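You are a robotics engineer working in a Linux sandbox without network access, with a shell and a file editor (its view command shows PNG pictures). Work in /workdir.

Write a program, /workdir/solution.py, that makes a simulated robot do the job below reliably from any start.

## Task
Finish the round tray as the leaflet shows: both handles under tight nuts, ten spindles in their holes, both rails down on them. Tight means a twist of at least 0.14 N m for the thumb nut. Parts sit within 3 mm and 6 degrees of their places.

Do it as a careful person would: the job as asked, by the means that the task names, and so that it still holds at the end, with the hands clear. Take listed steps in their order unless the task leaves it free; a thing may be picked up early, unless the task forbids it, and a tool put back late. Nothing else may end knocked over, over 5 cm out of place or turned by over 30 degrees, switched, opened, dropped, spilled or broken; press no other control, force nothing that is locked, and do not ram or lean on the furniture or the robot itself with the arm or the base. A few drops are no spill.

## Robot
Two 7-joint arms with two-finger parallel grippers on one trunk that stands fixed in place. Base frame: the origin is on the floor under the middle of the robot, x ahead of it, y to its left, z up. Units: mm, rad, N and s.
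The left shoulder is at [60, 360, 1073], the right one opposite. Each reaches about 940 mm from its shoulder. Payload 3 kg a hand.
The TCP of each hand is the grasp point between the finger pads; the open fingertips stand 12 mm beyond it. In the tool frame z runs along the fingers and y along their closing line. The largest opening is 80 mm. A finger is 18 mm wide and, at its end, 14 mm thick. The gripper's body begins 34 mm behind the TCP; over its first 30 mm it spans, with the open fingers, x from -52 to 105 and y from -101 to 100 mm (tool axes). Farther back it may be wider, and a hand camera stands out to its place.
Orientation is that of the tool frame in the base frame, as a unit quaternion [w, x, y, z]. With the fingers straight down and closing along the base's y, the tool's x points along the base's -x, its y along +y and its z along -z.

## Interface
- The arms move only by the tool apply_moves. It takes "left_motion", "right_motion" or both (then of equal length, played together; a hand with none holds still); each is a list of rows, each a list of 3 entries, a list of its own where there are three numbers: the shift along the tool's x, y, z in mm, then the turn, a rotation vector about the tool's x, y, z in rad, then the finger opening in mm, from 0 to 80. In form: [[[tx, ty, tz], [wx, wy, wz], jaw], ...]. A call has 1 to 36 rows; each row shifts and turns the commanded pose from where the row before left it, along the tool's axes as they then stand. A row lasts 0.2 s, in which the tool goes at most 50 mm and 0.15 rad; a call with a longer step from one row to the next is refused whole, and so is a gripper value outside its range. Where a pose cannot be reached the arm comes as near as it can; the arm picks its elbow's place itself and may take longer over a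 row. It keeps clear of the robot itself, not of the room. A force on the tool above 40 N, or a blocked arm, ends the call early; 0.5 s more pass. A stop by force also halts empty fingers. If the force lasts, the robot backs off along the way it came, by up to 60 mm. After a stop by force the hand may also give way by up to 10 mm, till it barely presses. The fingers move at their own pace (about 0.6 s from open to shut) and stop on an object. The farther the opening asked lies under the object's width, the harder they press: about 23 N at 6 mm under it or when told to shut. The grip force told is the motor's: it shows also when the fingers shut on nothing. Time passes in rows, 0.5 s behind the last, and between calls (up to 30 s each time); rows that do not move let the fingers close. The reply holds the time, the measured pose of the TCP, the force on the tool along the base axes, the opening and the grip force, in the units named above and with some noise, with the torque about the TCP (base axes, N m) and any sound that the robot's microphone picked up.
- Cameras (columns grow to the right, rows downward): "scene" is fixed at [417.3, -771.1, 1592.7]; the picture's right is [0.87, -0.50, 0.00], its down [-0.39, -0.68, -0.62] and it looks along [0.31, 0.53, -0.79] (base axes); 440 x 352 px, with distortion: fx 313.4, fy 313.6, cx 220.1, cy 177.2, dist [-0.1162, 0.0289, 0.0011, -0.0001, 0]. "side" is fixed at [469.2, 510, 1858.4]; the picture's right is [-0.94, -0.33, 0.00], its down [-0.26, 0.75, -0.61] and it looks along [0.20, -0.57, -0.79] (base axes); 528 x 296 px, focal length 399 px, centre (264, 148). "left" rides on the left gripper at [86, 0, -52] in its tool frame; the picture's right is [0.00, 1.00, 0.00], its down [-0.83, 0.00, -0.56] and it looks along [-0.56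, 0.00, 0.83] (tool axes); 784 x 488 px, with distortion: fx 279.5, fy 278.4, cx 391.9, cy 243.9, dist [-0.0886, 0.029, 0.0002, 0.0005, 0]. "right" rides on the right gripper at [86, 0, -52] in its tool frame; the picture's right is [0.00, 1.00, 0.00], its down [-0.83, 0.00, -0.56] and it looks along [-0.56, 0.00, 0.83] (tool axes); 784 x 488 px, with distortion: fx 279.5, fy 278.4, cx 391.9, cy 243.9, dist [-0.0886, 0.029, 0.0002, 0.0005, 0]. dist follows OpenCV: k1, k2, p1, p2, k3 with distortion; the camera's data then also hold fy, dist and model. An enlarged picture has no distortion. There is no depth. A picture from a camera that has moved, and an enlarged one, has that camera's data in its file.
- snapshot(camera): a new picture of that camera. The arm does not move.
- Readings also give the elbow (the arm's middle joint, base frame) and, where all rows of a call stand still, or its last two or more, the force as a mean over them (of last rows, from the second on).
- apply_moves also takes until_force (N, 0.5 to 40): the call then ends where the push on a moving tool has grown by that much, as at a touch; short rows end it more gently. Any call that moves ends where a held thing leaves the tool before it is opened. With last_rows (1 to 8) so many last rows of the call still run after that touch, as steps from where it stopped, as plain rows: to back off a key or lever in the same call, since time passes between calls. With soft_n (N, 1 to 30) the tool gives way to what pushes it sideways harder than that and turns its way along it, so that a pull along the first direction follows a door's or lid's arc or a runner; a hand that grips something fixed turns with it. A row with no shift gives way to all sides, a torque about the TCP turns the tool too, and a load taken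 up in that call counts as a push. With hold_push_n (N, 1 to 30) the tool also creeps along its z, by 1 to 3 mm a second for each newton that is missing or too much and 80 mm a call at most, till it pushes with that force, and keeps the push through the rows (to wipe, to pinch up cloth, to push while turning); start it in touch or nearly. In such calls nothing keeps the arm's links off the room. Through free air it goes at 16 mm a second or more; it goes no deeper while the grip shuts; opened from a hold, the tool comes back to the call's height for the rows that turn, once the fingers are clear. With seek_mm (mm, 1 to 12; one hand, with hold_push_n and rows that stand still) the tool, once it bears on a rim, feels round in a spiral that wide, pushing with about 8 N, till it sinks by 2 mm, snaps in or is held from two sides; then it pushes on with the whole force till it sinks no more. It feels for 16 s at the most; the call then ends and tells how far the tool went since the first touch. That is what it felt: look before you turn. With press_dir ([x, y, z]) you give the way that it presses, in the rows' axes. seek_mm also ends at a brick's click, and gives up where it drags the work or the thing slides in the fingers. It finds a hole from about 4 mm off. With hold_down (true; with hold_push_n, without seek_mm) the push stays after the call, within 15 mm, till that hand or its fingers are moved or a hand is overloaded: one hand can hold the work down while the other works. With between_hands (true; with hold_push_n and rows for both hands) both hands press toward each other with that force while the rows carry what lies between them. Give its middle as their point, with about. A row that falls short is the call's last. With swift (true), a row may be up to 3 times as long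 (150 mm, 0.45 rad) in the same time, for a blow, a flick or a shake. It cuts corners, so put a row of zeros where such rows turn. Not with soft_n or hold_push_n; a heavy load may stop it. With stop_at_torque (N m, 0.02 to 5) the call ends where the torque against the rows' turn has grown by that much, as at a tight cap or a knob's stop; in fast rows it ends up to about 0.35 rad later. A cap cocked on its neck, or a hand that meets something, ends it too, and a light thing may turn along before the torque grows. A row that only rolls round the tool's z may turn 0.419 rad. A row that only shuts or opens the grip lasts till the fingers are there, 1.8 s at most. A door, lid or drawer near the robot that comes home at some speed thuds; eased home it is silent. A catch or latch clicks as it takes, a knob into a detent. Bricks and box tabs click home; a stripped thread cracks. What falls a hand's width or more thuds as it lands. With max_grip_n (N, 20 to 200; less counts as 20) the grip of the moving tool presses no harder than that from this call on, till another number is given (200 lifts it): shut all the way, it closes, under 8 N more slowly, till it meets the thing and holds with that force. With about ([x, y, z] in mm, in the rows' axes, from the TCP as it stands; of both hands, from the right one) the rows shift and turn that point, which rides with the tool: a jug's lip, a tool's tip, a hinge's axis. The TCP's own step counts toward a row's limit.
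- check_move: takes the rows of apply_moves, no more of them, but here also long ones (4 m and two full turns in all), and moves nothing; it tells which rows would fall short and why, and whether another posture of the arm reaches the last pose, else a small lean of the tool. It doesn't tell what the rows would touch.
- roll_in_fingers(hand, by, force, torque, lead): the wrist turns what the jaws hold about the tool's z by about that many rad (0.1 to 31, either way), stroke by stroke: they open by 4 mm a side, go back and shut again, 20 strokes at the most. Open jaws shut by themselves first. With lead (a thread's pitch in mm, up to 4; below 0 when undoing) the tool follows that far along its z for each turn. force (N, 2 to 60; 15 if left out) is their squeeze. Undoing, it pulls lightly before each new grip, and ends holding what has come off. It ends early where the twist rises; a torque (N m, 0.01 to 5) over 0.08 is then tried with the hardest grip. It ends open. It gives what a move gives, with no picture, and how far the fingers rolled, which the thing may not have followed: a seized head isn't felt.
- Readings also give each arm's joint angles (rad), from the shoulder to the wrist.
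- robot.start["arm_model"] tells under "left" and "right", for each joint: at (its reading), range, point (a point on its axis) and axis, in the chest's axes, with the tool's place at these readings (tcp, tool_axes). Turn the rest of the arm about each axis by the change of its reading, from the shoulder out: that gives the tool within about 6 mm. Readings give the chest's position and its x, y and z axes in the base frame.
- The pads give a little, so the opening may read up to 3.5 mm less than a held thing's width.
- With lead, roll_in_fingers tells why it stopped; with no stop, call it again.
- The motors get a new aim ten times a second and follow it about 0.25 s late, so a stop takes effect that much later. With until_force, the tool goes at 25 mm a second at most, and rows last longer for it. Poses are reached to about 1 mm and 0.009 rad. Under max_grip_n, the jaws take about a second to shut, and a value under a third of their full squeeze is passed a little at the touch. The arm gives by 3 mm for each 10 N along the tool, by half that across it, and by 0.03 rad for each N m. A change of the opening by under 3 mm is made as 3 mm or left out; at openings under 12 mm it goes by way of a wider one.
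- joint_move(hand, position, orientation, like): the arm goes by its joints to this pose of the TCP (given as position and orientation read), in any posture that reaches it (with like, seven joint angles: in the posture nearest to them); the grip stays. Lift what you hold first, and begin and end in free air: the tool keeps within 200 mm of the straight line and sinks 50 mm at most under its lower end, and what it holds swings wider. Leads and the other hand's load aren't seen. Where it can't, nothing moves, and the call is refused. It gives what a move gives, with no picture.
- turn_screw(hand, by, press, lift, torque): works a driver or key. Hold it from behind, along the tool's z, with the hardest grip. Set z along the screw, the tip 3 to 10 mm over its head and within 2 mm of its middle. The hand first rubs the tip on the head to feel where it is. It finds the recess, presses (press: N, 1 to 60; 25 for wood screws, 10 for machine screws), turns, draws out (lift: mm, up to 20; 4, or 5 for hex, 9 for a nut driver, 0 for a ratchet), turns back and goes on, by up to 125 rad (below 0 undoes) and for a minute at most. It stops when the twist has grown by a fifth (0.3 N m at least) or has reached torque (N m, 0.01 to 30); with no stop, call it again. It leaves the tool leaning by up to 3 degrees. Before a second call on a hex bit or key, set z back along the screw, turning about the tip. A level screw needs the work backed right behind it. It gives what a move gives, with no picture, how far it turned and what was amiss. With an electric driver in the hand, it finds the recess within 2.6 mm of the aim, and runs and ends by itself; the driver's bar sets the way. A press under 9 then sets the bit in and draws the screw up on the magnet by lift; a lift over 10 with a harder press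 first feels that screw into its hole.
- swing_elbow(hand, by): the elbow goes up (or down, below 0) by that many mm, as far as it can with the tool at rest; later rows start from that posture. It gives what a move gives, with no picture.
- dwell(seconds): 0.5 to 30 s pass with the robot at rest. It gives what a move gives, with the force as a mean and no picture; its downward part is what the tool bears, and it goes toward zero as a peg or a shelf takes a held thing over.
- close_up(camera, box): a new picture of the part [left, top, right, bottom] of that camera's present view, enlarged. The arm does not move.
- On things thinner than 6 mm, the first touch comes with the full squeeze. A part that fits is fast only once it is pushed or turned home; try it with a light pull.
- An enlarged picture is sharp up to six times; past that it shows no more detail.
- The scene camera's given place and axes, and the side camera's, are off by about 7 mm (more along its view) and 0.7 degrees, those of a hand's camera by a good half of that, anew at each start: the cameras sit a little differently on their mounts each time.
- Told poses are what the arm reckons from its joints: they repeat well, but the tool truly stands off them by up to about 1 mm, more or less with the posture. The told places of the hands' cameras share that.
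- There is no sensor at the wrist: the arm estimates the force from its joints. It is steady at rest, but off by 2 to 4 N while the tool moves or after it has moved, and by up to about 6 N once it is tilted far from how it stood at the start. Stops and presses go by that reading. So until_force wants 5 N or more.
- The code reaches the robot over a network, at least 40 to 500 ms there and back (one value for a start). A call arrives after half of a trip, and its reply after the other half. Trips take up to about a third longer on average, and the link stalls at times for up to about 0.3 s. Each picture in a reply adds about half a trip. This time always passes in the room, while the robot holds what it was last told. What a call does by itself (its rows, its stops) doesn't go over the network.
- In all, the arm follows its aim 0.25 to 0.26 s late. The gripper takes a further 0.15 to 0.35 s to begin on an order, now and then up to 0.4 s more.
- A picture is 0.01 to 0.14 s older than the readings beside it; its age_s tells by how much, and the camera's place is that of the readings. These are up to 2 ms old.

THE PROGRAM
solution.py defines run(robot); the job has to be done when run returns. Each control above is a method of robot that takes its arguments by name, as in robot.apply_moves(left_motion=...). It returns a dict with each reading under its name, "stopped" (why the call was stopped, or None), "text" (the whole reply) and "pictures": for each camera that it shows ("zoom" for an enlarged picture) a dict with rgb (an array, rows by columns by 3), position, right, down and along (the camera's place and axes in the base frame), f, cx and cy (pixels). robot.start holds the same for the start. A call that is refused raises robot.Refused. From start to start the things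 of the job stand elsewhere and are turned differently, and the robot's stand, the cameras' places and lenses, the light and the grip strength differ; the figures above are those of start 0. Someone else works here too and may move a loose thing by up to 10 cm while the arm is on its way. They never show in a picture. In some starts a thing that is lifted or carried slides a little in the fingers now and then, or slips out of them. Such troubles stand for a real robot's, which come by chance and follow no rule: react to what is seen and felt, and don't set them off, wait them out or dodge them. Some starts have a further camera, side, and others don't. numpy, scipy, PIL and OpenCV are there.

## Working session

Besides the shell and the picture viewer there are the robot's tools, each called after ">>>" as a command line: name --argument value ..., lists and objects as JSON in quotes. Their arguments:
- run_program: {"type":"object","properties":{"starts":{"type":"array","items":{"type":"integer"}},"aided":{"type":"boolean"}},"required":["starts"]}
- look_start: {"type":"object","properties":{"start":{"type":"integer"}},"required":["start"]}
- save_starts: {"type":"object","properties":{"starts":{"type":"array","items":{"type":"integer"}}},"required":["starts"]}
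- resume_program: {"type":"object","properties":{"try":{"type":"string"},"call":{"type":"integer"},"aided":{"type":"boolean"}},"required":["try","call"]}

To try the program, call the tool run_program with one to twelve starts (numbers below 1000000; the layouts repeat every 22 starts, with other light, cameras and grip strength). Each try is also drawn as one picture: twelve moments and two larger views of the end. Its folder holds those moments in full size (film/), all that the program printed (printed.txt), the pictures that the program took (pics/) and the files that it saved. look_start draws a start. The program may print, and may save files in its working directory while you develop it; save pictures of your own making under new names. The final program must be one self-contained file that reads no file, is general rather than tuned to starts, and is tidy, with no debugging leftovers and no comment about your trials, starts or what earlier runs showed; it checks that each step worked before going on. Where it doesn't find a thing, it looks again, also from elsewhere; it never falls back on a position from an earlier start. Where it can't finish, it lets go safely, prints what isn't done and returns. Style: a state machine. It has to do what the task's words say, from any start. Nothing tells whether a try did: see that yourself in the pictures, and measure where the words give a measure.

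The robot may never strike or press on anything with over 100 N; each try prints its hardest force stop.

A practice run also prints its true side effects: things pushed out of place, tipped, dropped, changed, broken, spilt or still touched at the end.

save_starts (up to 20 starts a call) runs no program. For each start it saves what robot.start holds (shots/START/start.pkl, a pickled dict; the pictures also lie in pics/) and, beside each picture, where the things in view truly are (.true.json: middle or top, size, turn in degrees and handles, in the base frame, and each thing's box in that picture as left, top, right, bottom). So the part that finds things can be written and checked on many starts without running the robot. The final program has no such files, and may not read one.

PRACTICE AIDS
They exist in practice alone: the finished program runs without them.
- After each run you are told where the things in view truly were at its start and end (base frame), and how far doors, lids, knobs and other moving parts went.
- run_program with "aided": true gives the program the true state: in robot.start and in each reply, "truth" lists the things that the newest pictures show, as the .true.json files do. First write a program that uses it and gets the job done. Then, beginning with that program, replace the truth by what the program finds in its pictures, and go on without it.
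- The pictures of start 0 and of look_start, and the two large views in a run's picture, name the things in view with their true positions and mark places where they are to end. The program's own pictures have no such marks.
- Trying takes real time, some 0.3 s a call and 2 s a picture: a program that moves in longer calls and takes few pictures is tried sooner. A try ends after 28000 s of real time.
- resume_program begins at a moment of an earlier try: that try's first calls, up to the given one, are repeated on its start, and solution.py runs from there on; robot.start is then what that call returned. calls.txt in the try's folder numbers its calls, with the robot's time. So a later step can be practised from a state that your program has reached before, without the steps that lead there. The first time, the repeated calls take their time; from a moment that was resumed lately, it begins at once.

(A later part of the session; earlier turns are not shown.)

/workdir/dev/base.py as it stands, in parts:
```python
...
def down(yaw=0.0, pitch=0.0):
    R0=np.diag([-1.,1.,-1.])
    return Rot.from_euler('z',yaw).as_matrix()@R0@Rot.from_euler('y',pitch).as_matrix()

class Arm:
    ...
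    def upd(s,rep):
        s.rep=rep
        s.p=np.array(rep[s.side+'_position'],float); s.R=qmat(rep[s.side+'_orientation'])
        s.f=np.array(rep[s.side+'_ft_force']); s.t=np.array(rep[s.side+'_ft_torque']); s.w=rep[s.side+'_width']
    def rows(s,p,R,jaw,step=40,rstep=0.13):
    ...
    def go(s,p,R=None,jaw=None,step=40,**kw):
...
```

View /tmp/leaf.png

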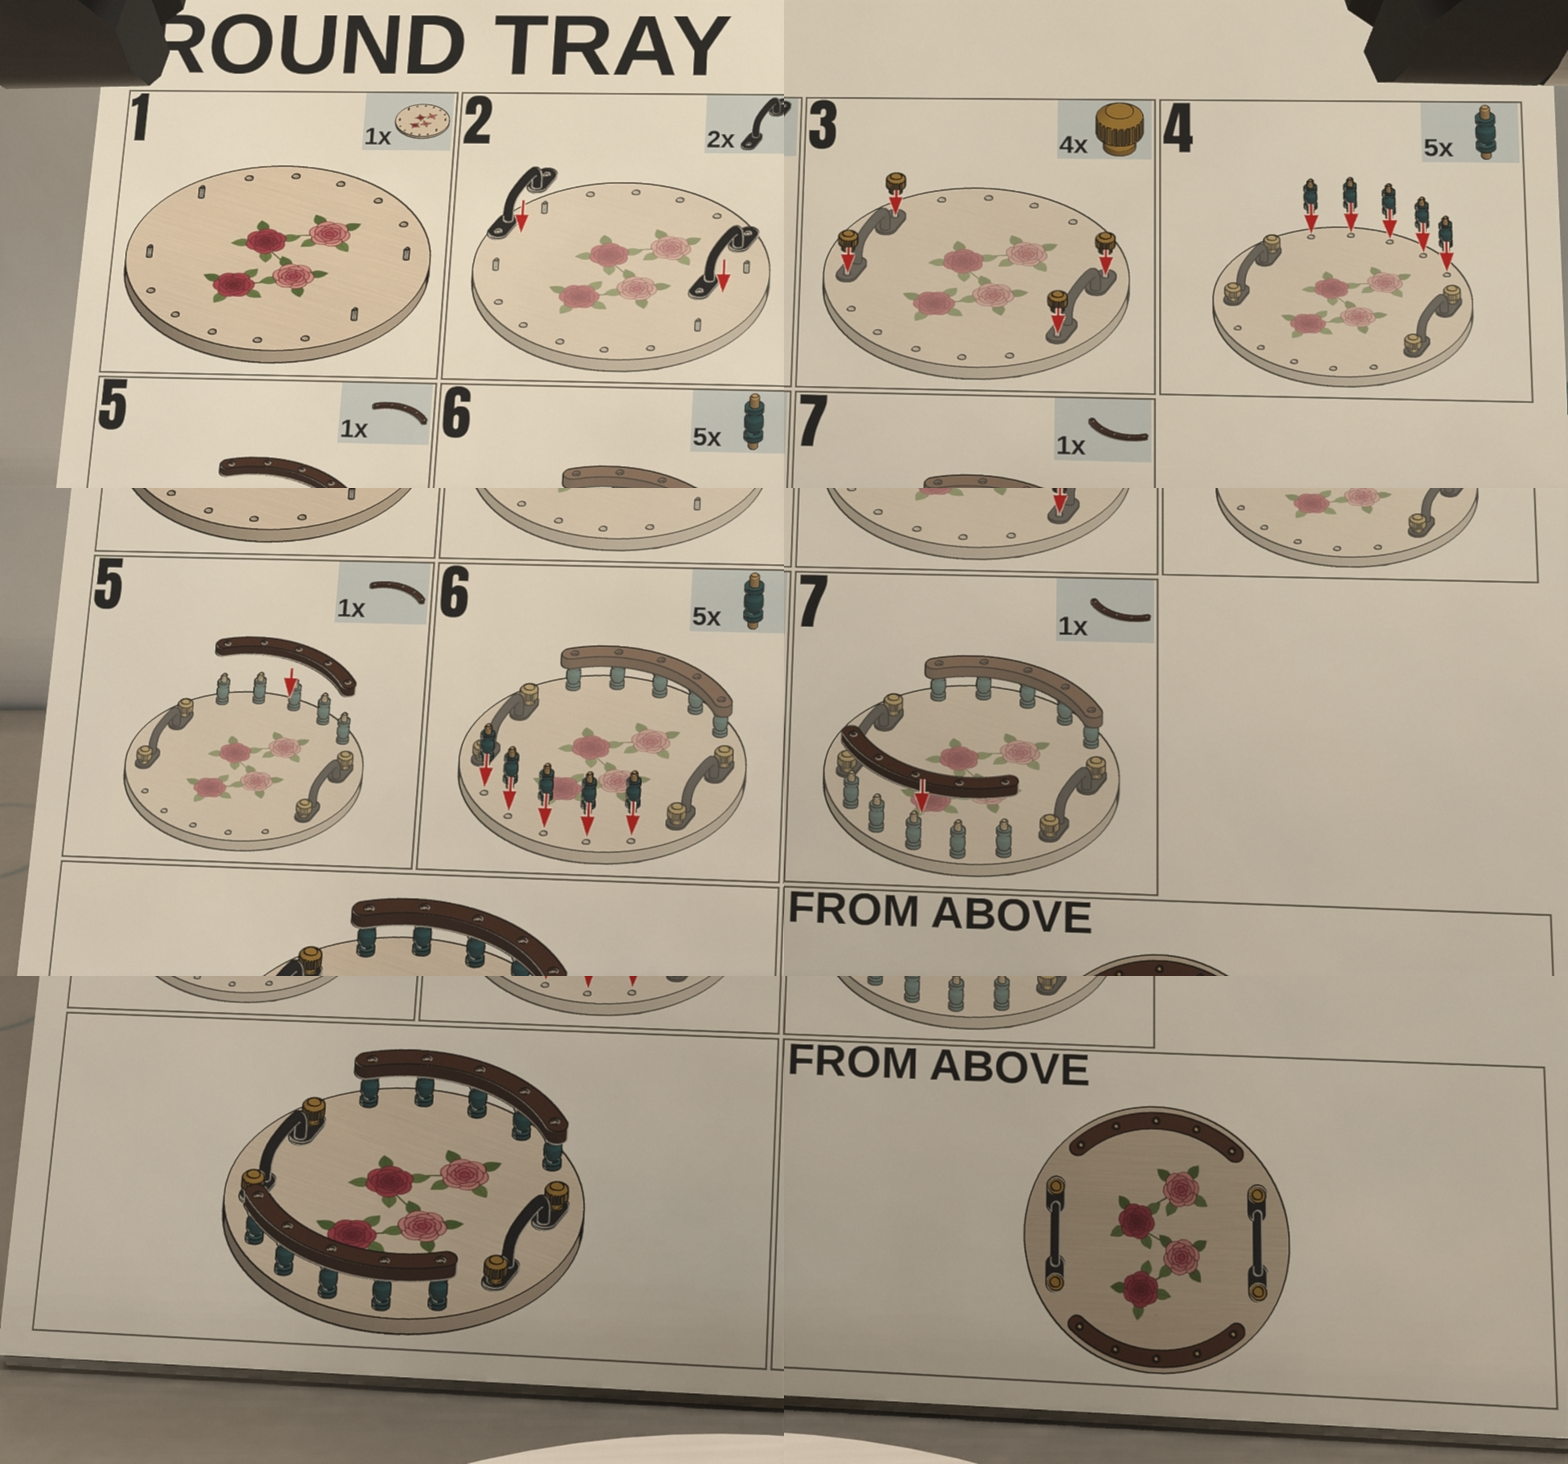

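View /workdir/runs/004_start0/pics/013_right.png

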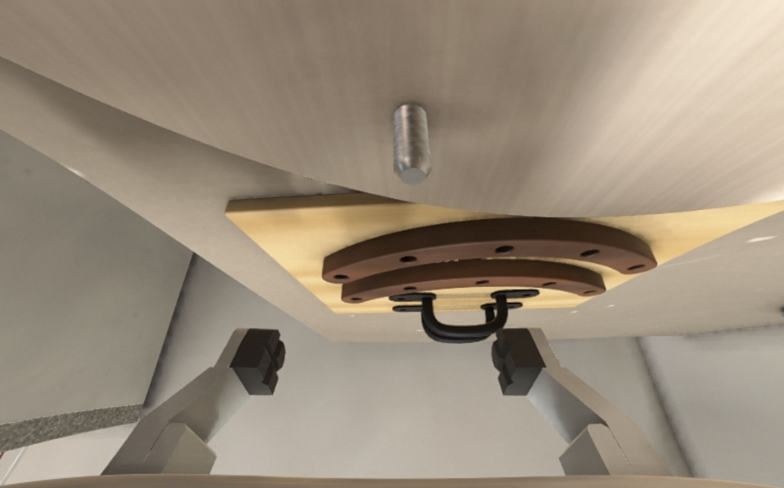

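View /workdir/runs/004_start0/pics/014_zoom.png

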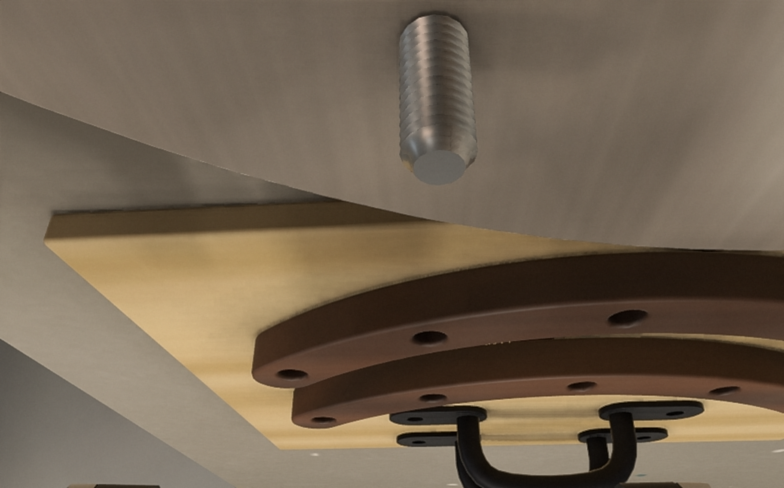

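View /workdir/runs/004_start0/pics/020_left.png

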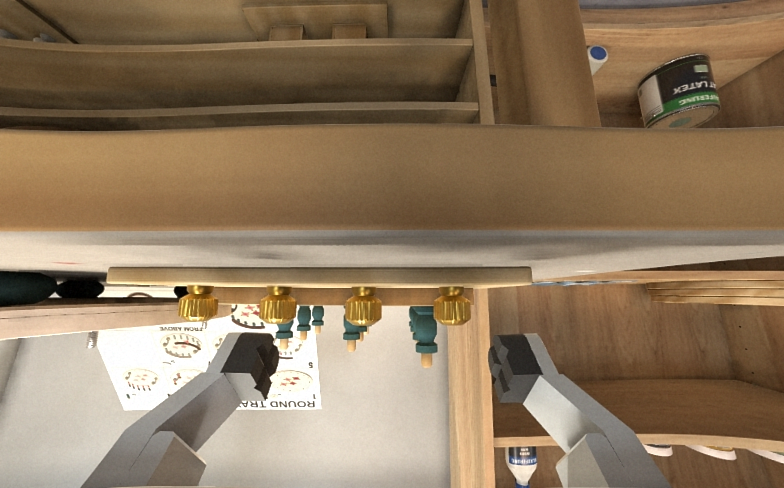

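View /workdir/runs/004_start0/pics/021_zoom.png

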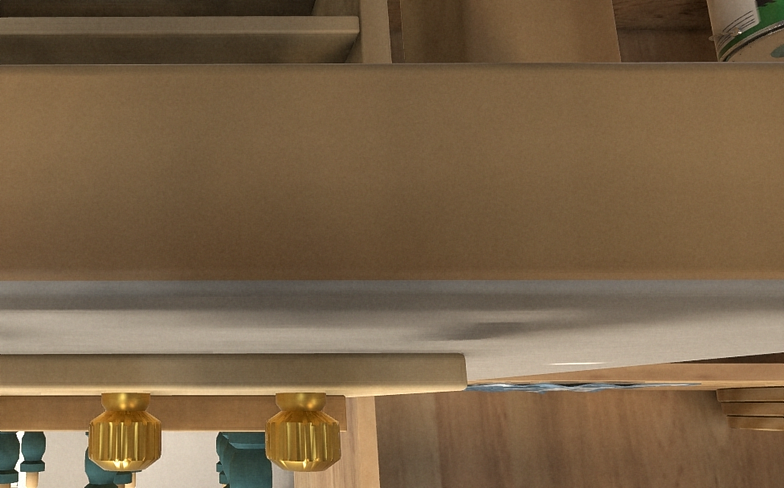

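```bash
cd /workdir; cat > dev/cam.py <<'E'
import json,numpy as np,cv2
def load(path):
    c=json.load(open(path.replace('.png','.json')))
    for k in('position','right','down','along'): c[k]=np.array(c[k],float)
    c['rgb']=cv2.imread(path)[:,:,::-1].copy()
    return c
def KD(c):
    K=np.array([[c['f'],0,c['cx']],[0,c.get('fy',c['f']),c['cy']],[0,0,1.]])
    return K,np.array(c.get('dist',np.zeros(5)),float)
def rays(c,uv):
    K,D=KD(c)
    n=cv2.undistortPointsIter(np.array(uv,float).reshape(-1,1,2),K,D,None,None,(3,50,1e-9)).reshape(-1,2)
    return n[:,:1]*c['right']+n[:,1:]*c['down']+c['along']
def onz(c,uv,z):
    r=rays(c,uv); return c['position']+r*((z-c['position'][2])/r[:,2:3])
def onx(c,uv,x):
    r=rays(c,uv); return c['position']+r*((x-c['position'][0])/r[:,0:1])
E
python3 - <<'E'
import sys; sys.path.insert(0,'dev')
from cam import *
np.set_printoptions(precision=1,suppress=True)
c=load('shots/0/pics/000_left.png')
print('table edge',onz(c,[(100,124),(300,124),(477,124),(440,400)],720))
c=load('runs/003_start0/pics/015_left.png')
print('holder base',onz(c,[(241,49),(566,43)],729))
print('holder top',onz(c,[(275,133),(533,130),(490,328),(318,328)],741))
print('nuts',onz(c,[(290,92),(365,89),(442,87),(516,87)],741))
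c=load('runs/003_start0/pics/008_right.png')
print('holes',onz(c,[(312,301),(359,317),(407,320),(455,312),(501,293),(231,25),(562,2)],758))
print('studs',onz(c,[(215,126),(589,102),(267,263),(545,249)],758))
print('leaf',onz(c,[(225,325),(520,330)],720))
c=load('runs/004_start0/pics/020_left.png'); print(c['position'])
E
cat > dev/p1.py <<'E'
def run(robot):
    R=Arm(robot,'right'); L=Arm(robot,'left')
    L.go([500,300,1050],down())
    R.go([600,-300,900],down())
    def chk(A,p,Rr):
        rv=Rot.from_matrix(A.R.T@Rr).as_rotvec()
        rep=robot.check_move(**{A.side+'_motion':[[list(A.R.T@(np.array(p)-A.p)),list(rv),80]]})
        print(p,rep['text'], [k for k in rep if k not in('text',)])
    for x in (830,840,850,860,870): chk(R,[x,-360,780],down())
    R.go([650,-360,900],down(1.5))
    R.go([700,-360,900],down(np.pi))
    for t in (0.2,0.35,0.5,0.7):
        for x in (880,900,920,930,940,950,960): print(t,end=' ');chk(R,[x,-360,780],down(np.pi,t))
    # true reach in free air
    R.go([750,-500,850],down(np.pi))
    for x in (820,830,840,850,860,870):
        rep=R.go([x,-500,850],down(np.pi)); print(rep['right_joint angles'])
    R.go([700,-360,900],down(np.pi))
    R.go([700,-360,900],down(1.5))
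    R.go([500,-260,900],down(0))
    R.go([480,-260,790],down(0,-0.3))
    robot.snapshot(camera='right')
    robot.close_up(camera='right',box=[250,130,530,330])
E
cat dev/base.py dev/p1.py > solution.py
```

```text
table edge [[ 551.4 -288.2  720. ]
 [ 557.8  -10.4  720. ]
 [ 557.6  222.3  720. ]
 [1286.8  248.1  720. ]]
holder base [[633.3 -70.8 729. ]
 [629.2 147.4 729. ]]
holder top [[686.5 -54.1 741. ]
 [683.7 133.6 741. ]
 [902.3 145.3 741. ]
 [901.7 -53.8 741. ]]
nuts [[659.6 -38.1 741. ]
 [658.6  12.9 741. ]
 [657.1  64.4 741. ]
 [655.9 114.6 741. ]]
holes [[ 873.7 -342.9  758. ]
 [ 896.7 -297.9  758. ]
 [ 901.3 -248.3  758. ]
 [ 889.5 -199.7  758. ]
 [ 863.1 -158.1  758. ]
 [ 654.2 -356.4  758. ]
 [ 643.3 -171.4  758. ]]
studs [[ 708.9 -383.8  758. ]
 [ 693.  -136.7  758. ]
 [ 826.1 -376.   758. ]
 [ 810.5 -130.6  758. ]]
leaf [[ 959.9 -481.6  720. ]
 [ 968.7  -95.   720. ]]
[492.7  81.  735. ]
```

>>> run_program --starts '[0]'

```text
start 0: the program ran to its end; ended at 39 s after 50 calls; force stops 0; side effects: none; picture: runs/005_start0/film.png
truly, at the start (base frame, mm): rose tray board middle [757.0, -256.0, 747.0], turned -87.0 degrees; spindle middle [872.0, 112.0, 758.0], turned -89.0 degrees; spindle middle [874.0, 47.0, 758.0], turned -89.0 degrees; spindle middle [875.0, -18.0, 758.0], turned -89.0 degrees; spindle middle [817.0, 111.0, 758.0], turned -89.0 degrees; spindle middle [819.0, 46.0, 758.0], turned -89.0 degrees; spindle middle [820.0, -19.0, 758.0], turned -89.0 degrees; spindle middle [762.0, 109.0, 758.0], turned -89.0 degrees; spindle middle [764.0, 44.0, 758.0], turned -89.0 degrees; spindle middle [765.0, -21.0, 758.0], turned -89.0 degrees; spindle middle [707.0, 108.0, 758.0], turned -89.0 degrees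; curved rail middle [760.0, -493.0, 736.0], turned 4.0 degrees; bow handle middle [767.0, -600.0, 748.0], turned -86.0 degrees; curved rail middle [764.0, -545.0, 736.0], turned 4.0 degrees; bow handle middle [770.0, -645.0, 748.0], turned -86.0 degrees; thumb nut middle [654.0, 117.0, 739.0], turned 1.0 degrees
truly, at the end (base frame, mm): rose tray board middle [757.0, -256.0, 747.0], turned -87.0 degrees; spindle middle [872.0, 112.0, 758.0], turned -89.0 degrees; spindle middle [874.0, 47.0, 758.0], turned -89.0 degrees; spindle middle [875.0, -18.0, 758.0], turned -89.0 degrees; spindle middle [817.0, 111.0, 758.0], turned -89.0 degrees; spindle middle [819.0, 46.0, 758.0], turned -89.0 degrees; spindle middle [820.0, -19.0, 758.0], turned -89.0 degrees; spindle middle [762.0, 109.0, 758.0], turned -89.0 degrees; spindle middle [764.0, 44.0, 758.0], turned -89.0 degrees; spindle middle [765.0, -21.0, 758.0], turned -89.0 degrees; spindle middle [707.0, 108.0, 758.0], turned -89.0 degrees; curved rail middle [760.0, -493.0, 736.0], turned 4.0 degrees; bow handle middle [767.0, -600.0, 748.0], turned -86.0 degrees; curved rail middle [764.0, -545.0, 736.0], turned 4.0 degrees; bow handle middle [770.0, -645.0, 748.0], turned -86.0 degrees; thumb nut middle [654.0, 117.0, 739.0], turned 1.0 degrees
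ow is in reach', 'pictures']
0.7 [920, -360, 780] every row is in reach ['stopped', 'every row is in reach', 'pictures']
0.7 [930, -360, 780] every row is in reach ['stopped', 'every row is in reach', 'pictures']
0.7 [940, -360, 780] every row is in reach ['stopped', 'every row is in reach', 'pictures']
0.7 [950, -360, 780] every row is in reach ['stopped', 'every row is in reach', 'pictures']
0.7 [960, -360, 780] right hand would fall short: row 1 (row 1: the arm is stretched; short by 6.0 mm and 0.017 rad; no clear posture reaches the last pose from here) ['stopped', 'right hand would fall short', 'pictures']
right go [ 750 -500  850] -> [ 749.6 -500.2  849.9] rot err [-0.004 -0.002 -0.004] f [ 0.  -0.2  0.8] t [ 0.12 -0.14 -0.09] w 79.9 None [] 20.9
right go [ 820 -500  850] -> [ 819.2 -500.1  850.8] rot err [-0.004 -0.002 -0.006] f [-1.  -0.4  1.2] t [-0.01 -0.15  0.  ] w 79.9 None [] 22.0
[-0.426, 1.038, 0.403, 1.084, -0.389, 1.089, -3.161]
right go [ 830 -500  850] -> [ 830.7 -499.7  849.4] rot err [0.006 0.002 0.006] f [-0.8  0.6  1.3] t [ 0.01 -0.22 -0.01] w 79.9 None [] 23.1
[-0.393, 1.098, 0.394, 0.972, -0.393, 1.136, -3.178]
right go [ 840 -500  850] -> [ 839.8 -499.6  850.2] rot err [-0.002 -0.004 -0.004] f [ 0.  -1.4  0.6] t [ 0.25 -0.18  0.07] w 79.9 None [] 24.1
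[-0.37, 1.15, 0.393, 0.871, -0.386, 1.176, -3.187]
right go [ 850 -500  850] -> [ 849.7 -500.3  849.8] rot err [-0.002 -0.002  0.006] f [-1.7  0.   0.4] t [ 0.01 -0.39  0.02] w 79.9 None [] 25.2
[-0.33, 1.237, 0.386, 0.7, -0.382, 1.25, -3.22]
right go [ 860 -500  850] -> [ 853.2 -500.   849.8] rot err [-0.002 -0.002  0.006] f [-0.3 -0.8  1.4] t [ 0.2  -0.23 -0.01] w 79.9 None [] 26.1
[-0.305, 1.288, 0.38, 0.599, -0.379, 1.292, -3.234]
right go [ 870 -500  850] -> [ 854.6 -499.7  850. ] rot err [ 0.     0.002 -0.002] f [-0.1 -2.   0.3] t [ 0.21 -0.14  0.04] w 79.9 None [] 27.2
[-0.265, 1.337, 0.325, 0.49, -0.325, 1.339, -3.252]
right go [ 700 -360  900] -> [ 699.5 -360.6  899.5] rot err [-0.    -0.002 -0.002] f [-0.4  1.1  1.6] t [ 0.03 -0.25  0.01] w 79.9 None [] 29.7
right go [ 700 -360  900] -> [ 700.4 -360.   899.5] rot err [0.    0.003 0.   ] f [0.  0.  1.1] t [ 0.12 -0.14 -0.08] w 79.9 None [] 33.0
right go [ 500 -260  900] -> [ 499.2 -260.   899.4] rot err [-0.004 -0.002 -0.002] f [ 0.4 -1.5  1.1] t [ 0.23 -0.07  0.09] w 79.9 None [] 36.2
right go [ 480 -260  790] -> [ 480.6 -260.3  790.8] rot err [0.007 0.003 0.007] f [-0.3  0.7  2.8] t [ 0.   -0.05  0.08] w 79.9 None [] 37.9
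```

```bash
cd /workdir/runs/005_start0; cut -c1-190 printed.txt | head -40; ls pics/*.png; python3 -c "
import cv2,glob,numpy as np
fs=sorted(glob.glob('pics/*.png'))[-2:]
cv2.imwrite('/tmp/a.png',np.hstack([cv2.imread(f)[::-1,::-1] for f in fs]))"
```

```text
left go [ 500  300 1050] -> [ 499.6  300.6 1049.7] rot err [-0.004  0.004  0.   ] f [-0.7  0.8 -0.3] t [ 0.09 -0.08 -0.07] w 79.9 None [] 1.9
right go [ 600 -300  900] -> [ 599.3 -299.1  900.1] rot err [ 0.     0.    -0.002] f [-0.6 -0.1  1.8] t [ 0.07 -0.21  0.06] w 79.9 None [] 3.9
[830, -360, 780] every row is in reach ['stopped', 'every row is in reach', 'pictures']
[840, -360, 780] every row is in reach ['stopped', 'every row is in reach', 'pictures']
[850, -360, 780] every row is in reach ['stopped', 'every row is in reach', 'pictures']
[860, -360, 780] every row is in reach ['stopped', 'every row is in reach', 'pictures']
[870, -360, 780] right hand would fall short: row 1 (row 1: the arm is stretched; short by 9.0 mm and 0.0 rad; no clear posture reaches the last pose from here; it does with the tool turned 
right go [ 650 -360  900] -> [ 650.5 -360.9  900. ] rot err [ 0.003 -0.     0.004] f [-0.4 -0.7  0.7] t [ 0.05 -0.11  0.04] w 79.9 None [] 8.4
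right go [ 700 -360  900] -> [ 700.2 -359.9  899.8] rot err [ 0.006 -0.     0.004] f [-0.7 -1.1  0.1] t [ 0.04 -0.16  0.07] w 79.9 None [] 11.8
0.2 [880, -360, 780] every row is in reach ['stopped', 'every row is in reach', 'pictures']
0.2 [900, -360, 780] every row is in reach ['stopped', 'every row is in reach', 'pictures']
0.2 [920, -360, 780] right hand would fall short: row 1 (row 1: the arm is stretched; short by 26.0 mm and 0.017 rad; no clear posture reaches the last pose from here) ['stopped', 'right han
0.2 [930, -360, 780] right hand would fall short: row 1 (row 1: the arm is stretched; short by 38.0 mm and 0.035 rad; no clear posture reaches the last pose from here) ['stopped', 'right han
0.2 [940, -360, 780] right hand would fall short: row 1 (row 1: the arm is stretched; short by 50.0 mm and 0.035 rad; no clear posture reaches the last pose from here) ['stopped', 'right han
0.2 [950, -360, 780] right hand would fall short: row 1 (row 1: the arm is stretched; short by 61.0 mm and 0.052 rad; no clear posture reaches the last pose from here) ['stopped', 'right han
0.2 [960, -360, 780] right hand would fall short: row 1 (row 1: the arm is stretched; short by 73.0 mm and 0.052 rad; no clear posture reaches the last pose from here) ['stopped', 'right han
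0.35 [880, -360, 780] every row is in reach ['stopped', 'every row is in reach', 'pictures']
0.35 [900, -360, 780] every row is in reach ['stopped', 'every row is in reach', 'pictures']
0.35 [920, -360, 780] every row is in reach ['stopped', 'every row is in reach', 'pictures']
0.35 [930, -360, 780] right hand would fall short: row 1 (row 1: the arm is stretched; short by 10.0 mm and 0.017 rad; no clear posture reaches the last pose from here) ['stopped', 'right ha
0.35 [940, -360, 780] right hand would fall short: row 1 (row 1: the arm is stretched; short by 23.0 mm and 0.035 rad; no clear posture reaches the last pose from here) ['stopped', 'right ha
0.35 [950, -360, 780] right hand would fall short: row 1 (row 1: the arm is stretched; short by 36.0 mm and 0.052 rad; no clear posture reaches the last pose from here) ['stopped', 'right ha
0.35 [960, -360, 780] right hand would fall short: row 1 (row 1: the arm is stretched; short by 48.0 mm and 0.052 rad; no clear posture reaches the last pose from here) ['stopped', 'right ha
0.5 [880, -360, 780] every row is in reach ['stopped', 'every row is in reach', 'pictures']
0.5 [900, -360, 780] every row is in reach ['stopped', 'every row is in reach', 'pictures']
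0.5 [920, -360, 780] every row is in reach ['stopped', 'every row is in reach', 'pictures']
0.5 [930, -360, 780] every row is in reach ['stopped', 'every row is in reach', 'pictures']
0.5 [940, -360, 780] every row is in reach ['stopped', 'every row is in reach', 'pictures']
0.5 [950, -360, 780] right hand would fall short: row 1 (row 1: the arm is stretched; short by 13.0 mm and 0.017 rad; no clear posture reaches the last pose from here) ['stopped', 'right han
0.5 [960, -360, 780] right hand would fall short: row 1 (row 1: the arm is stretched; short by 25.0 mm and 0.035 rad; no clear posture reaches the last pose from here) ['stopped', 'right han
0.7 [880, -360, 780] every row is in reach ['stopped', 'every row is in reach', 'pictures']
0.7 [900, -360, 780] every row is in reach ['stopped', 'every row is in reach', 'pictures']
0.7 [920, -360, 780] every row is in reach ['stopped', 'every row is in reach', 'pictures']
0.7 [930, -360, 780] every row is in reach ['stopped', 'every row is in reach', 'pictures']
0.7 [940, -360, 780] every row is in reach ['stopped', 'every row is in reach', 'pictures']
0.7 [950, -360, 780] every row is in reach ['stopped', 'every row is in reach', 'pictures']
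0.7 [960, -360, 780] right hand would fall short: row 1 (row 1: the arm is stretched; short by 6.0 mm and 0.017 rad; no clear posture reaches the last pose from here) ['stopped', 'right hand
right go [ 750 -500  850] -> [ 749.6 -500.2  849.9] rot err [-0.004 -0.002 -0.004] f [ 0.  -0.2  0.8] t [ 0.12 -0.14 -0.09] w 79.9 None [] 20.9
right go [ 820 -500  850] -> [ 819.2 -500.1  850.8] rot err [-0.004 -0.002 -0.006] f [-1.  -0.4  1.2] t [-0.01 -0.15  0.  ] w 79.9 None [] 22.0
[-0.426, 1.038, 0.403, 1.084, -0.389, 1.089, -3.161]
pics/000_left.png
pics/000_right.png
pics/000_scene.png
pics/000_side.png
pics/055_right.png
pics/057_zoom.png
```

View /tmp/a.png

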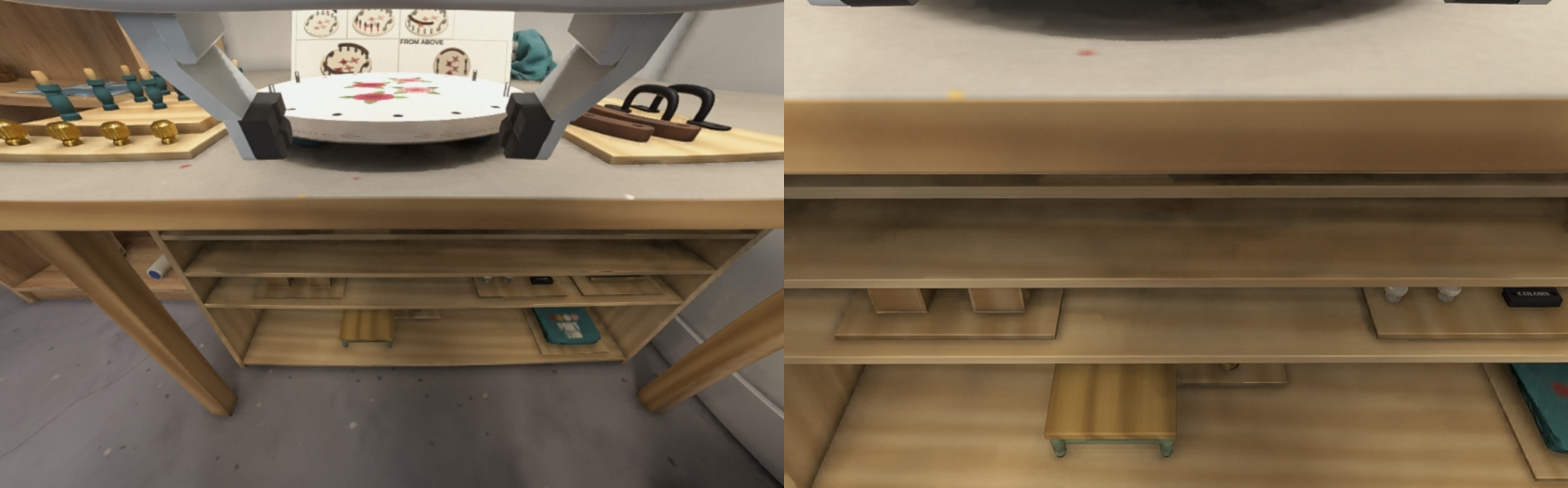

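```bash
cd /workdir; cat > dev/p1.py <<'E'
def run(robot):
    R=Arm(robot,'right'); L=Arm(robot,'left')
    L.go([500,300,1050],down())
    R.go([500,-260,900],down(0))
    R.go([480,-260,770],down(0,-0.3))
    robot.close_up(camera='right',box=[230,280,550,420])
    R.go([500,-260,900],down(0))
    R.go([700,-260,900],down(0))
    def raw(rows,**kw):
        rep=robot.apply_moves(right_motion=rows,**kw); R.upd(rep)
        print('raw',rows[0],len(rows),R.p,rep['right_orientation'],R.f,rep['clock'])
    for i in range(3): raw([[[0,0,0],[0,0,0],80]])
    for i in range(8): raw([[[0.2,0,0],[0,0,0],80]])
    for i in range(8): raw([[[-0.2,0,0],[0,0,0],80]])
    for i in range(5): raw([[[0,0.5,0],[0,0,0],80]])
    for i in range(5): raw([[[0,-0.5,0],[0,0,0],80]])
    for i in range(5): raw([[[0,0,0],[0.002,0,0],80]])
    for i in range(5): raw([[[0,0,0],[-0.002,0,0],80]])
    for i in range(3):
        rep=robot.dwell(seconds=1); print(rep['right_position'],rep['right_orientation'])
    for i in range(3):
        raw([[[20,0,0],[0,0,0],80]]); raw([[[-20,0,0],[0,0,0],80]])
    for i in range(3):
        raw([[[20,0,0],[0,0,0],80]]+[[[0,0,0],[0,0,0],80]]*4); raw([[[-20,0,0],[0,0,0],80]]+[[[0,0,0],[0,0,0],80]]*4)
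    # push tests
    R.go([560,-256,850],down(np.pi/2),jaw=0)
    R.go([570,-256,760],down(np.pi/2),jaw=0)
    rep=R.go([595,-256,760],down(np.pi/2),step=2,until_force=12); print(rep['text'])
    R.go([560,-256,760]); R.go([560,-256,850])
    R.go([600,20,850],down(np.pi/2)); R.go([600,20,735],down(np.pi/2))
    robot.snapshot(camera='right')
    rep=R.go([628,20,735],down(np.pi/2),step=2,until_force=12); print(rep['text'])
    R.go([600,20,735]); R.go([600,20,850])
E
cat dev/base.py dev/p1.py > solution.py
```

```text
(no output)
```

>>> run_program --starts '[0]' --aided true

```text
start 0: the program ran to its end; ended at 89 s after 71 calls; force stops 0; side effects: none; picture: runs/006_start0/film.png
truly, at the start (base frame, mm): rose tray board middle [757.0, -256.0, 747.0], turned -87.0 degrees; spindle middle [872.0, 112.0, 758.0], turned -89.0 degrees; spindle middle [874.0, 47.0, 758.0], turned -89.0 degrees; spindle middle [875.0, -18.0, 758.0], turned -89.0 degrees; spindle middle [817.0, 111.0, 758.0], turned -89.0 degrees; spindle middle [819.0, 46.0, 758.0], turned -89.0 degrees; spindle middle [820.0, -19.0, 758.0], turned -89.0 degrees; spindle middle [762.0, 109.0, 758.0], turned -89.0 degrees; spindle middle [764.0, 44.0, 758.0], turned -89.0 degrees; spindle middle [765.0, -21.0, 758.0], turned -89.0 degrees; spindle middle [707.0, 108.0, 758.0], turned -89.0 degrees; curved rail middle [760.0, -493.0, 736.0], turned 4.0 degrees; bow handle middle [767.0, -600.0, 748.0], turned -86.0 degrees; curved rail middle [764.0, -545.0, 736.0], turned 4.0 degrees; bow handle middle [770.0, -645.0, 748.0], turned -86.0 degrees; thumb nut middle [654.0, 117.0, 739.0], turned 1.0 degrees
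truly, at the end (base frame, mm): rose tray board middle [767.0, -256.0, 747.0], turned -87.0 degrees; spindle middle [883.0, 115.0, 758.0], turned -88.0 degrees; spindle middle [885.0, 50.0, 758.0], turned -88.0 degrees; spindle middle [888.0, -15.0, 758.0], turned -88.0 degrees; spindle middle [828.0, 113.0, 758.0], turned -88.0 degrees; spindle middle [830.0, 48.0, 758.0], turned -88.0 degrees; spindle middle [833.0, -17.0, 758.0], turned -88.0 degrees; spindle middle [773.0, 111.0, 758.0], turned -88.0 degrees; spindle middle [776.0, 46.0, 758.0], turned -88.0 degrees; spindle middle [778.0, -19.0, 758.0], turned -88.0 degrees; spindle middle [718.0, 109.0, 758.0], turned -88.0 degrees; curved rail middle [760.0, -493.0, 736.0], turned 4.0 degrees; bow handle middle [767.0, -600.0, 748.0], turned -86.0 degrees; curved rail middle [764.0, -545.0, 736.0], turned 4.0 degrees; bow handle middle [770.0, -645.0, 748.0], turned -86.0 degrees; thumb nut middle [665.0, 117.0, 739.0], turned 2.0 degrees
9.7]
left_orientation: [0.001, -0.001, 1.0, -0.001]
left_ft_force: [-0.2, -0.5, -1.3]
left_ft_torque: [0.17, 0.22, -0.1]
left_width: 79.9
left_grip_force: 0.0
left_joint angles: [0.208, -0.288, -0.07, 2.442, -0.023, 0.984, 0.155]
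left_elbow: [51.0, 367.9, 1399.1]
right_position: [594.3, -256.2, 760.0]
right_orientation: [-0.002, -0.706, 0.708, 0.003]
right_ft_force: [-2.1, -0.6, 1.9]
right_ft_torque: [-0.07, -0.19, -0.02]
right_width: 0.0
right_grip_force: 18.4
right_joint angles: [-0.218, 0.618, 0.358, 2.173, -0.496, 0.435, -1.033]
right_elbow: [305.9, -385.0, 1285.9]
right joints allow a turn about the tool's z of: [4.189, -2.967]
chest position: [-0.2, 0.2, 1073.0]
chest axes: [[1.0, 0.0, 0.0001], [0.0, 1.0, 0.0], [-0.0001, 0.0, 1.0]]
right go [ 560 -256  760] -> [ 560.5 -256.5  759.8] rot err [-0.003 -0.     0.001] f [ 0.5 -0.2 -0.2] t [ 0.15 -0.12 -0.03] w 0.0 None [] 77.9
right go [ 560 -256  850] -> [ 559.2 -255.9  850.6] rot err [0.001 0.001 0.   ] f [ 0.6 -0.4 -0.6] t [ 0.1  -0.04 -0.09] w 0.0 None [] 79.3
right go [600  20 850] -> [599.9  20.4 848. ] rot err [ 0.004 -0.007  0.006] f [-0.6 -0.5  1.3] t [ 0.04 -0.3   0.  ] w 0.0 None [] 81.4
right go [600  20 735] -> [600.6  21.  735.7] rot err [-0.001  0.004 -0.003] f [-0.1 -1.2  1.3] t [ 0.15 -0.26 -0.05] w 0.0 None [] 82.8
right go [628  20 735] -> [628.4  18.6 734.8] rot err [-0.001  0.004 -0.003] f [-2.4 -0.5  2.3] t [ 0.   -0.24  0.1 ] w 0.0 None [] 86.8
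clock: 86.8
left_position: [499.7, 299.9, 1049.8]
left_orientation: [0.001, -0.001, 1.0, -0.001]
left_ft_force: [0.1, -1.5, 0.4]
left_ft_torque: [0.32, 0.33, -0.01]
left_width: 79.9
left_grip_force: 0.1
left_joint angles: [0.208, -0.288, -0.07, 2.442, -0.023, 0.984, 0.155]
left_elbow: [51.0, 367.9, 1399.1]
right_position: [628.4, 18.6, 734.8]
right_orientation: [0.002, -0.706, 0.708, 0.001]
right_ft_force: [-2.4, -0.5, 2.3]
right_ft_torque: [0.0, -0.24, 0.1]
right_width: 0.0
right_grip_force: 17.6
right_joint angles: [0.244, 0.969, 0.389, 1.576, -0.504, 0.695, -0.695]
right_elbow: [347.0, -256.0, 1189.1]
right joints allow a turn about the tool's z of: [3.491, -3.142]
chest position: [-0.2, 0.2, 1073.0]
chest axes: [[1.0, 0.0, 0.0001], [0.0, 1.0, 0.0], [-0.0001, 0.0, 1.0]]
right go [600  20 735] -> [600.1  19.6 734.3] rot err [-0.001 -0.001 -0.003] f [ 0.  -0.9  0.6] t [ 0.16 -0.16  0.11] w 0.0 None [] 87.8
right go [600  20 850] -> [599.   20.8 849.8] rot err [-0.001 -0.004  0.003] f [ 0.6 -1.   0.8] t [ 0.27 -0.21 -0.03] w 0.0 None [] 89.1
```

```bash
cd /workdir/runs/006_start0; cut -c1-190 printed.txt | grep -v '^left_\|^chest\|elbow'; ls pics/*.png; python3 -c "
import cv2,glob,numpy as np
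fs=sorted(glob.glob('pics/*.png'))[-2:]
cv2.imwrite('/tmp/a.png',np.hstack([cv2.imread(f)[::-1,::-1] for f in fs]))"
```

```text
left go [ 500  300 1050] -> [ 499.6  300.2 1049.7] rot err [-0.004  0.004  0.   ] f [-1.   0.9 -0.5] t [ 0.07 -0.07 -0.09] w 79.9 None [] 1.9
right go [ 500 -260  900] -> [ 500.1 -259.6  900. ] rot err [ 0.    -0.002 -0.002] f [ 0.1 -1.6  2.1] t [ 0.2  -0.25 -0.11] w 79.9 None [] 3.4
right go [ 480 -260  770] -> [ 480.3 -260.3  770.3] rot err [ 0.004 -0.003 -0.001] f [-0.6 -1.3  1.7] t [ 0.15 -0.24 -0.01] w 79.9 None [] 5.1
right go [ 500 -260  900] -> [ 498.7 -259.6  899.2] rot err [-0.008  0.006  0.002] f [-0.8 -0.1 -0.2] t [-0.08 -0.2  -0.07] w 79.9 None [] 7.2
right go [ 700 -260  900] -> [ 700.7 -259.7  900.4] rot err [ 0.004 -0.002  0.   ] f [-0.2  0.1  0.2] t [ 0.09 -0.25  0.07] w 79.9 None [] 9.3
raw [[0, 0, 0], [0, 0, 0], 80] 1 [ 700.4 -259.9  900.2] [-0.001, 0.0, 1.0, 0.002] [-0.5 -0.8  0. ] 10.2
raw [[0, 0, 0], [0, 0, 0], 80] 1 [ 700.5 -259.9  900.2] [-0.001, 0.0, 1.0, 0.002] [-0.5 -0.9  0. ] 11.2
raw [[0, 0, 0], [0, 0, 0], 80] 1 [ 700.5 -259.9  900.2] [-0.001, 0.0, 1.0, 0.002] [-0.5 -0.8  0. ] 12.2
raw [[0.2, 0, 0], [0, 0, 0], 80] 1 [ 700.5 -259.9  900.2] [-0.001, 0.0, 1.0, 0.002] [-0.5 -0.9  0. ] 13.1
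raw [[0.2, 0, 0], [0, 0, 0], 80] 1 [ 700.5 -259.9  900.2] [-0.001, 0.0, 1.0, 0.002] [-0.5 -0.8  0. ] 14.1
raw [[0.2, 0, 0], [0, 0, 0], 80] 1 [ 700.5 -259.9  900.2] [-0.001, 0.0, 1.0, 0.002] [-0.5 -0.9  0. ] 15.1
raw [[0.2, 0, 0], [0, 0, 0], 80] 1 [ 699.6 -259.3  900.2] [-0.001, 0.0, 1.0, 0.002] [-0.1 -0.7 -0.2] 16.0
raw [[0.2, 0, 0], [0, 0, 0], 80] 1 [ 699.6 -259.4  900.1] [-0.001, 0.0, 1.0, 0.002] [-0.1 -0.6 -0.1] 17.0
raw [[0.2, 0, 0], [0, 0, 0], 80] 1 [ 699.6 -259.3  900.1] [-0.001, 0.0, 1.0, 0.002] [ 0.  -0.7 -0.1] 18.0
raw [[0.2, 0, 0], [0, 0, 0], 80] 1 [ 699.6 -259.3  900.1] [-0.001, 0.0, 1.0, 0.002] [ 0.  -0.6 -0.1] 18.9
raw [[0.2, 0, 0], [0, 0, 0], 80] 1 [ 699.6 -259.3  900.1] [-0.001, 0.0, 1.0, 0.002] [-0.1 -0.6 -0.1] 19.9
raw [[-0.2, 0, 0], [0, 0, 0], 80] 1 [ 699.6 -259.4  900.1] [-0.001, 0.0, 1.0, 0.002] [-0.1 -0.6 -0.1] 20.9
raw [[-0.2, 0, 0], [0, 0, 0], 80] 1 [ 699.6 -259.4  900.1] [-0.001, 0.0, 1.0, 0.002] [-0.1 -0.6 -0.1] 21.8
raw [[-0.2, 0, 0], [0, 0, 0], 80] 1 [ 699.6 -259.3  900.1] [-0.001, 0.0, 1.0, 0.002] [-0.2 -0.6 -0.2] 22.8
raw [[-0.2, 0, 0], [0, 0, 0], 80] 1 [ 699.6 -259.3  900.1] [-0.001, 0.0, 1.0, 0.002] [-0.2 -0.6 -0.2] 23.8
raw [[-0.2, 0, 0], [0, 0, 0], 80] 1 [ 699.6 -259.4  900.1] [-0.001, 0.0, 1.0, 0.002] [-0.1 -0.6 -0.1] 24.7
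raw [[-0.2, 0, 0], [0, 0, 0], 80] 1 [ 700.4 -260.   900.2] [-0.001, 0.0, 1.0, 0.002] [-0.7 -1.   1.1] 25.7
raw [[-0.2, 0, 0], [0, 0, 0], 80] 1 [ 700.5 -260.   900.2] [-0.001, 0.0, 1.0, 0.002] [-0.7 -0.9  1.1] 26.7
raw [[-0.2, 0, 0], [0, 0, 0], 80] 1 [ 700.5 -260.   900.2] [-0.001, 0.0, 1.0, 0.002] [-0.7 -1.   1.2] 27.6
raw [[0, 0.5, 0], [0, 0, 0], 80] 1 [ 700.9 -259.1  900.2] [-0.001, 0.0, 1.0, 0.002] [-0.8 -1.1  1.3] 28.6
raw [[0, 0.5, 0], [0, 0, 0], 80] 1 [ 701.  -259.1  900.2] [-0.001, 0.0, 1.0, 0.002] [-0.8 -1.1  1.2] 29.6
raw [[0, 0.5, 0], [0, 0, 0], 80] 1 [ 700.  -258.4  900.3] [-0.001, 0.0, 1.0, 0.002] [-0.2 -0.8  1.9] 30.6
raw [[0, 0.5, 0], [0, 0, 0], 80] 1 [ 700.9 -257.5  900.1] [-0.001, 0.0, 1.0, 0.002] [-0.1  0.   1.9] 31.6
raw [[0, 0.5, 0], [0, 0, 0], 80] 1 [ 700.9 -257.6  900.1] [-0.001, 0.0, 1.0, 0.002] [-0.1  0.   1.9] 32.6
raw [[0, -0.5, 0], [0, 0, 0], 80] 1 [ 700.9 -257.6  900.1] [-0.001, 0.0, 1.0, 0.002] [-0.2  0.1  1.9] 33.6
raw [[0, -0.5, 0], [0, 0, 0], 80] 1 [ 700.9 -257.6  900.1] [-0.001, 0.0, 1.0, 0.002] [-0.1  0.1  1.9] 34.5
raw [[0, -0.5, 0], [0, 0, 0], 80] 1 [ 700.1 -258.6  900.2] [-0.001, 0.0, 1.0, 0.002] [-1.2  0.3  1.7] 35.5
raw [[0, -0.5, 0], [0, 0, 0], 80] 1 [ 700.9 -259.2  900.2] [-0.001, 0.0, 1.0, 0.002] [-0.7 -0.5  1. ] 36.5
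raw [[0, -0.5, 0], [0, 0, 0], 80] 1 [ 700.6 -259.9  900.1] [-0.001, 0.0, 1.0, 0.002] [-0.7 -0.9  0.9] 37.5
raw [[0, 0, 0], [0.002, 0, 0], 80] 1 [ 700.5 -259.9  900.1] [-0.001, 0.0, 1.0, 0.002] [-0.7 -0.9  0.8] 38.4
raw [[0, 0, 0], [0.002, 0, 0], 80] 1 [ 700.5 -259.9  900.1] [-0.001, 0.0, 1.0, 0.002] [-0.8 -0.9  0.9] 39.4
raw [[0, 0, 0], [0.002, 0, 0], 80] 1 [ 700.6 -259.8  900.2] [-0.003, 0.0, 1.0, -0.002] [-0.2 -0.3  0.4] 40.4
raw [[0, 0, 0], [0.002, 0, 0], 80] 1 [ 700.6 -259.6  900. ] [-0.003, 0.0, 1.0, -0.002] [-0.2 -0.3  0. ] 41.3
raw [[0, 0, 0], [0.002, 0, 0], 80] 1 [ 700.6 -259.6  900.1] [-0.003, 0.0, 1.0, -0.002] [-0.1 -0.3  0. ] 42.3
raw [[0, 0, 0], [-0.002, 0, 0], 80] 1 [ 700.6 -259.6  900.1] [-0.003, 0.0, 1.0, -0.002] [-0.1 -0.4  0. ] 43.2
raw [[0, 0, 0], [-0.002, 0, 0], 80] 1 [ 700.6 -259.6  900.1] [-0.003, 0.0, 1.0, -0.002] [-0.1 -0.3  0.2] 44.2
raw [[0, 0, 0], [-0.002, 0, 0], 80] 1 [ 700.6 -259.6  900.1] [-0.003, 0.0, 1.0, -0.002] [-0.1 -0.3  0.1] 45.2
raw [[0, 0, 0], [-0.002, 0, 0], 80] 1 [ 700.6 -259.6  900.1] [-0.001, 0.0, 1.0, 0.002] [ 0.1 -0.6  0.3] 46.2
raw [[0, 0, 0], [-0.002, 0, 0], 80] 1 [ 700.5 -259.7  900.1] [-0.001, 0.0, 1.0, 0.002] [ 0.1 -0.6  0.4] 47.1
[700.5, -259.8, 900.1] [-0.001, 0.0, 1.0, 0.002]
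[700.5, -259.7, 900.1] [-0.001, 0.0, 1.0, 0.002]
[700.5, -259.7, 900.1] [-0.001, 0.0, 1.0, 0.002]
raw [[20, 0, 0], [0, 0, 0], 80] 1 [ 680.5 -259.9  900.5] [0.0, 0.0, 1.0, 0.002] [-0.2 -1.3 -0.2] 53.4
raw [[-20, 0, 0], [0, 0, 0], 80] 1 [ 699.9 -259.8  900.2] [-0.001, 0.0, 1.0, 0.002] [-0.4 -1.2  2.2] 54.4
raw [[20, 0, 0], [0, 0, 0], 80] 1 [ 680.4 -260.   899.9] [0.0, 0.0, 1.0, 0.002] [ 0.8 -1.1  0.5] 55.3
raw [[-20, 0, 0], [0, 0, 0], 80] 1 [ 699.9 -259.9  900.8] [-0.001, 0.0, 1.0, 0.002] [-1.2 -0.8  1.1] 56.3
raw [[20, 0, 0], [0, 0, 0], 80] 1 [ 680.5 -260.1  900. ] [0.0, 0.0, 1.0, 0.002] [-0.1 -1.   0.4] 57.3
raw [[-20, 0, 0], [0, 0, 0], 80] 1 [ 700.5 -260.1  900.1] [-0.002, 0.0, 1.0, 0.002] [ 0.1 -0.3  0.8] 58.2
raw [[20, 0, 0], [0, 0, 0], 80] 5 [ 681.1 -260.   900.6] [-0.001, 0.0, 1.0, 0.002] [ 1.  -0.4  1.3] 60.0
raw [[-20, 0, 0], [0, 0, 0], 80] 5 [ 700.7 -259.8  900.2] [-0.001, 0.0, 1.0, 0.002] [-0.8 -1.3  0.8] 61.8
raw [[20, 0, 0], [0, 0, 0], 80] 5 [ 680.4 -259.5  900.2] [-0.001, 0.0, 1.0, 0.002] [-0.6 -0.5  0.5] 63.5
raw [[-20, 0, 0], [0, 0, 0], 80] 5 [ 700.9 -259.7  899.9] [-0.001, 0.0, 1.0, 0.002] [-0.3 -0.3  1.4] 65.3
raw [[20, 0, 0], [0, 0, 0], 80] 5 [ 681.2 -259.6  900.3] [-0.001, 0.0, 1.0, 0.002] [ 0.1 -0.3  1.5] 67.1
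raw [[-20, 0, 0], [0, 0, 0], 80] 5 [ 700.  -260.   899.9] [-0.001, 0.0, 1.0, 0.002] [ 0.1 -0.3  1.7] 68.8
right go [ 560 -256  850] -> [ 560.6 -255.8  850. ] rot err [0.    0.003 0.   ] f [ 0.2 -0.7  1.4] t [ 0.23 -0.09  0.07] w 0.0 None [] 72.2
right go [ 570 -256  760] -> [ 569.7 -256.2  759.9] rot err [-0.004 -0.001 -0.001] f [ 0.3 -0.1  2.2] t [ 0.09 -0.1   0.01] w 0.0 None [] 73.6
right go [ 595 -256  760] -> [ 594.3 -256.2  760. ] rot err [ 0.007  0.001 -0.003] f [-2.1 -0.6  1.9] t [-0.07 -0.19 -0.02] w 0.0 None [] 77.0
clock: 77.0
right_position: [594.3, -256.2, 760.0]
right_orientation: [-0.002, -0.706, 0.708, 0.003]
right_ft_force: [-2.1, -0.6, 1.9]
right_ft_torque: [-0.07, -0.19, -0.02]
right_width: 0.0
right_grip_force: 18.4
right_joint angles: [-0.218, 0.618, 0.358, 2.173, -0.496, 0.435, -1.033]
right joints allow a turn about the tool's z of: [4.189, -2.967]
right go [ 560 -256  760] -> [ 560.5 -256.5  759.8] rot err [-0.003 -0.     0.001] f [ 0.5 -0.2 -0.2] t [ 0.15 -0.12 -0.03] w 0.0 None [] 77.9
right go [ 560 -256  850] -> [ 559.2 -255.9  850.6] rot err [0.001 0.001 0.   ] f [ 0.6 -0.4 -0.6] t [ 0.1  -0.04 -0.09] w 0.0 None [] 79.3
right go [600  20 850] -> [599.9  20.4 848. ] rot err [ 0.004 -0.007  0.006] f [-0.6 -0.5  1.3] t [ 0.04 -0.3   0.  ] w 0.0 None [] 81.4
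right go [600  20 735] -> [600.6  21.  735.7] rot err [-0.001  0.004 -0.003] f [-0.1 -1.2  1.3] t [ 0.15 -0.26 -0.05] w 0.0 None [] 82.8
right go [628  20 735] -> [628.4  18.6 734.8] rot err [-0.001  0.004 -0.003] f [-2.4 -0.5  2.3] t [ 0.   -0.24  0.1 ] w 0.0 None [] 86.8
clock: 86.8
right_position: [628.4, 18.6, 734.8]
right_orientation: [0.002, -0.706, 0.708, 0.001]
right_ft_force: [-2.4, -0.5, 2.3]
right_ft_torque: [0.0, -0.24, 0.1]
right_width: 0.0
right_grip_force: 17.6
right_joint angles: [0.244, 0.969, 0.389, 1.576, -0.504, 0.695, -0.695]
right joints allow a turn about the tool's z of: [3.491, -3.142]
right go [600  20 735] -> [600.1  19.6 734.3] rot err [-0.001 -0.001 -0.003] f [ 0.  -0.9  0.6] t [ 0.16 -0.16  0.11] w 0.0 None [] 87.8
right go [600  20 850] -> [599.   20.8 849.8] rot err [-0.001 -0.004  0.003] f [ 0.6 -1.   0.8] t [ 0.27 -0.21 -0.03] w 0.0 None [] 89.1
pics/000_left.png
pics/000_right.png
pics/000_scene.png
pics/000_side.png
pics/005_zoom.png
pics/082_right.png
```

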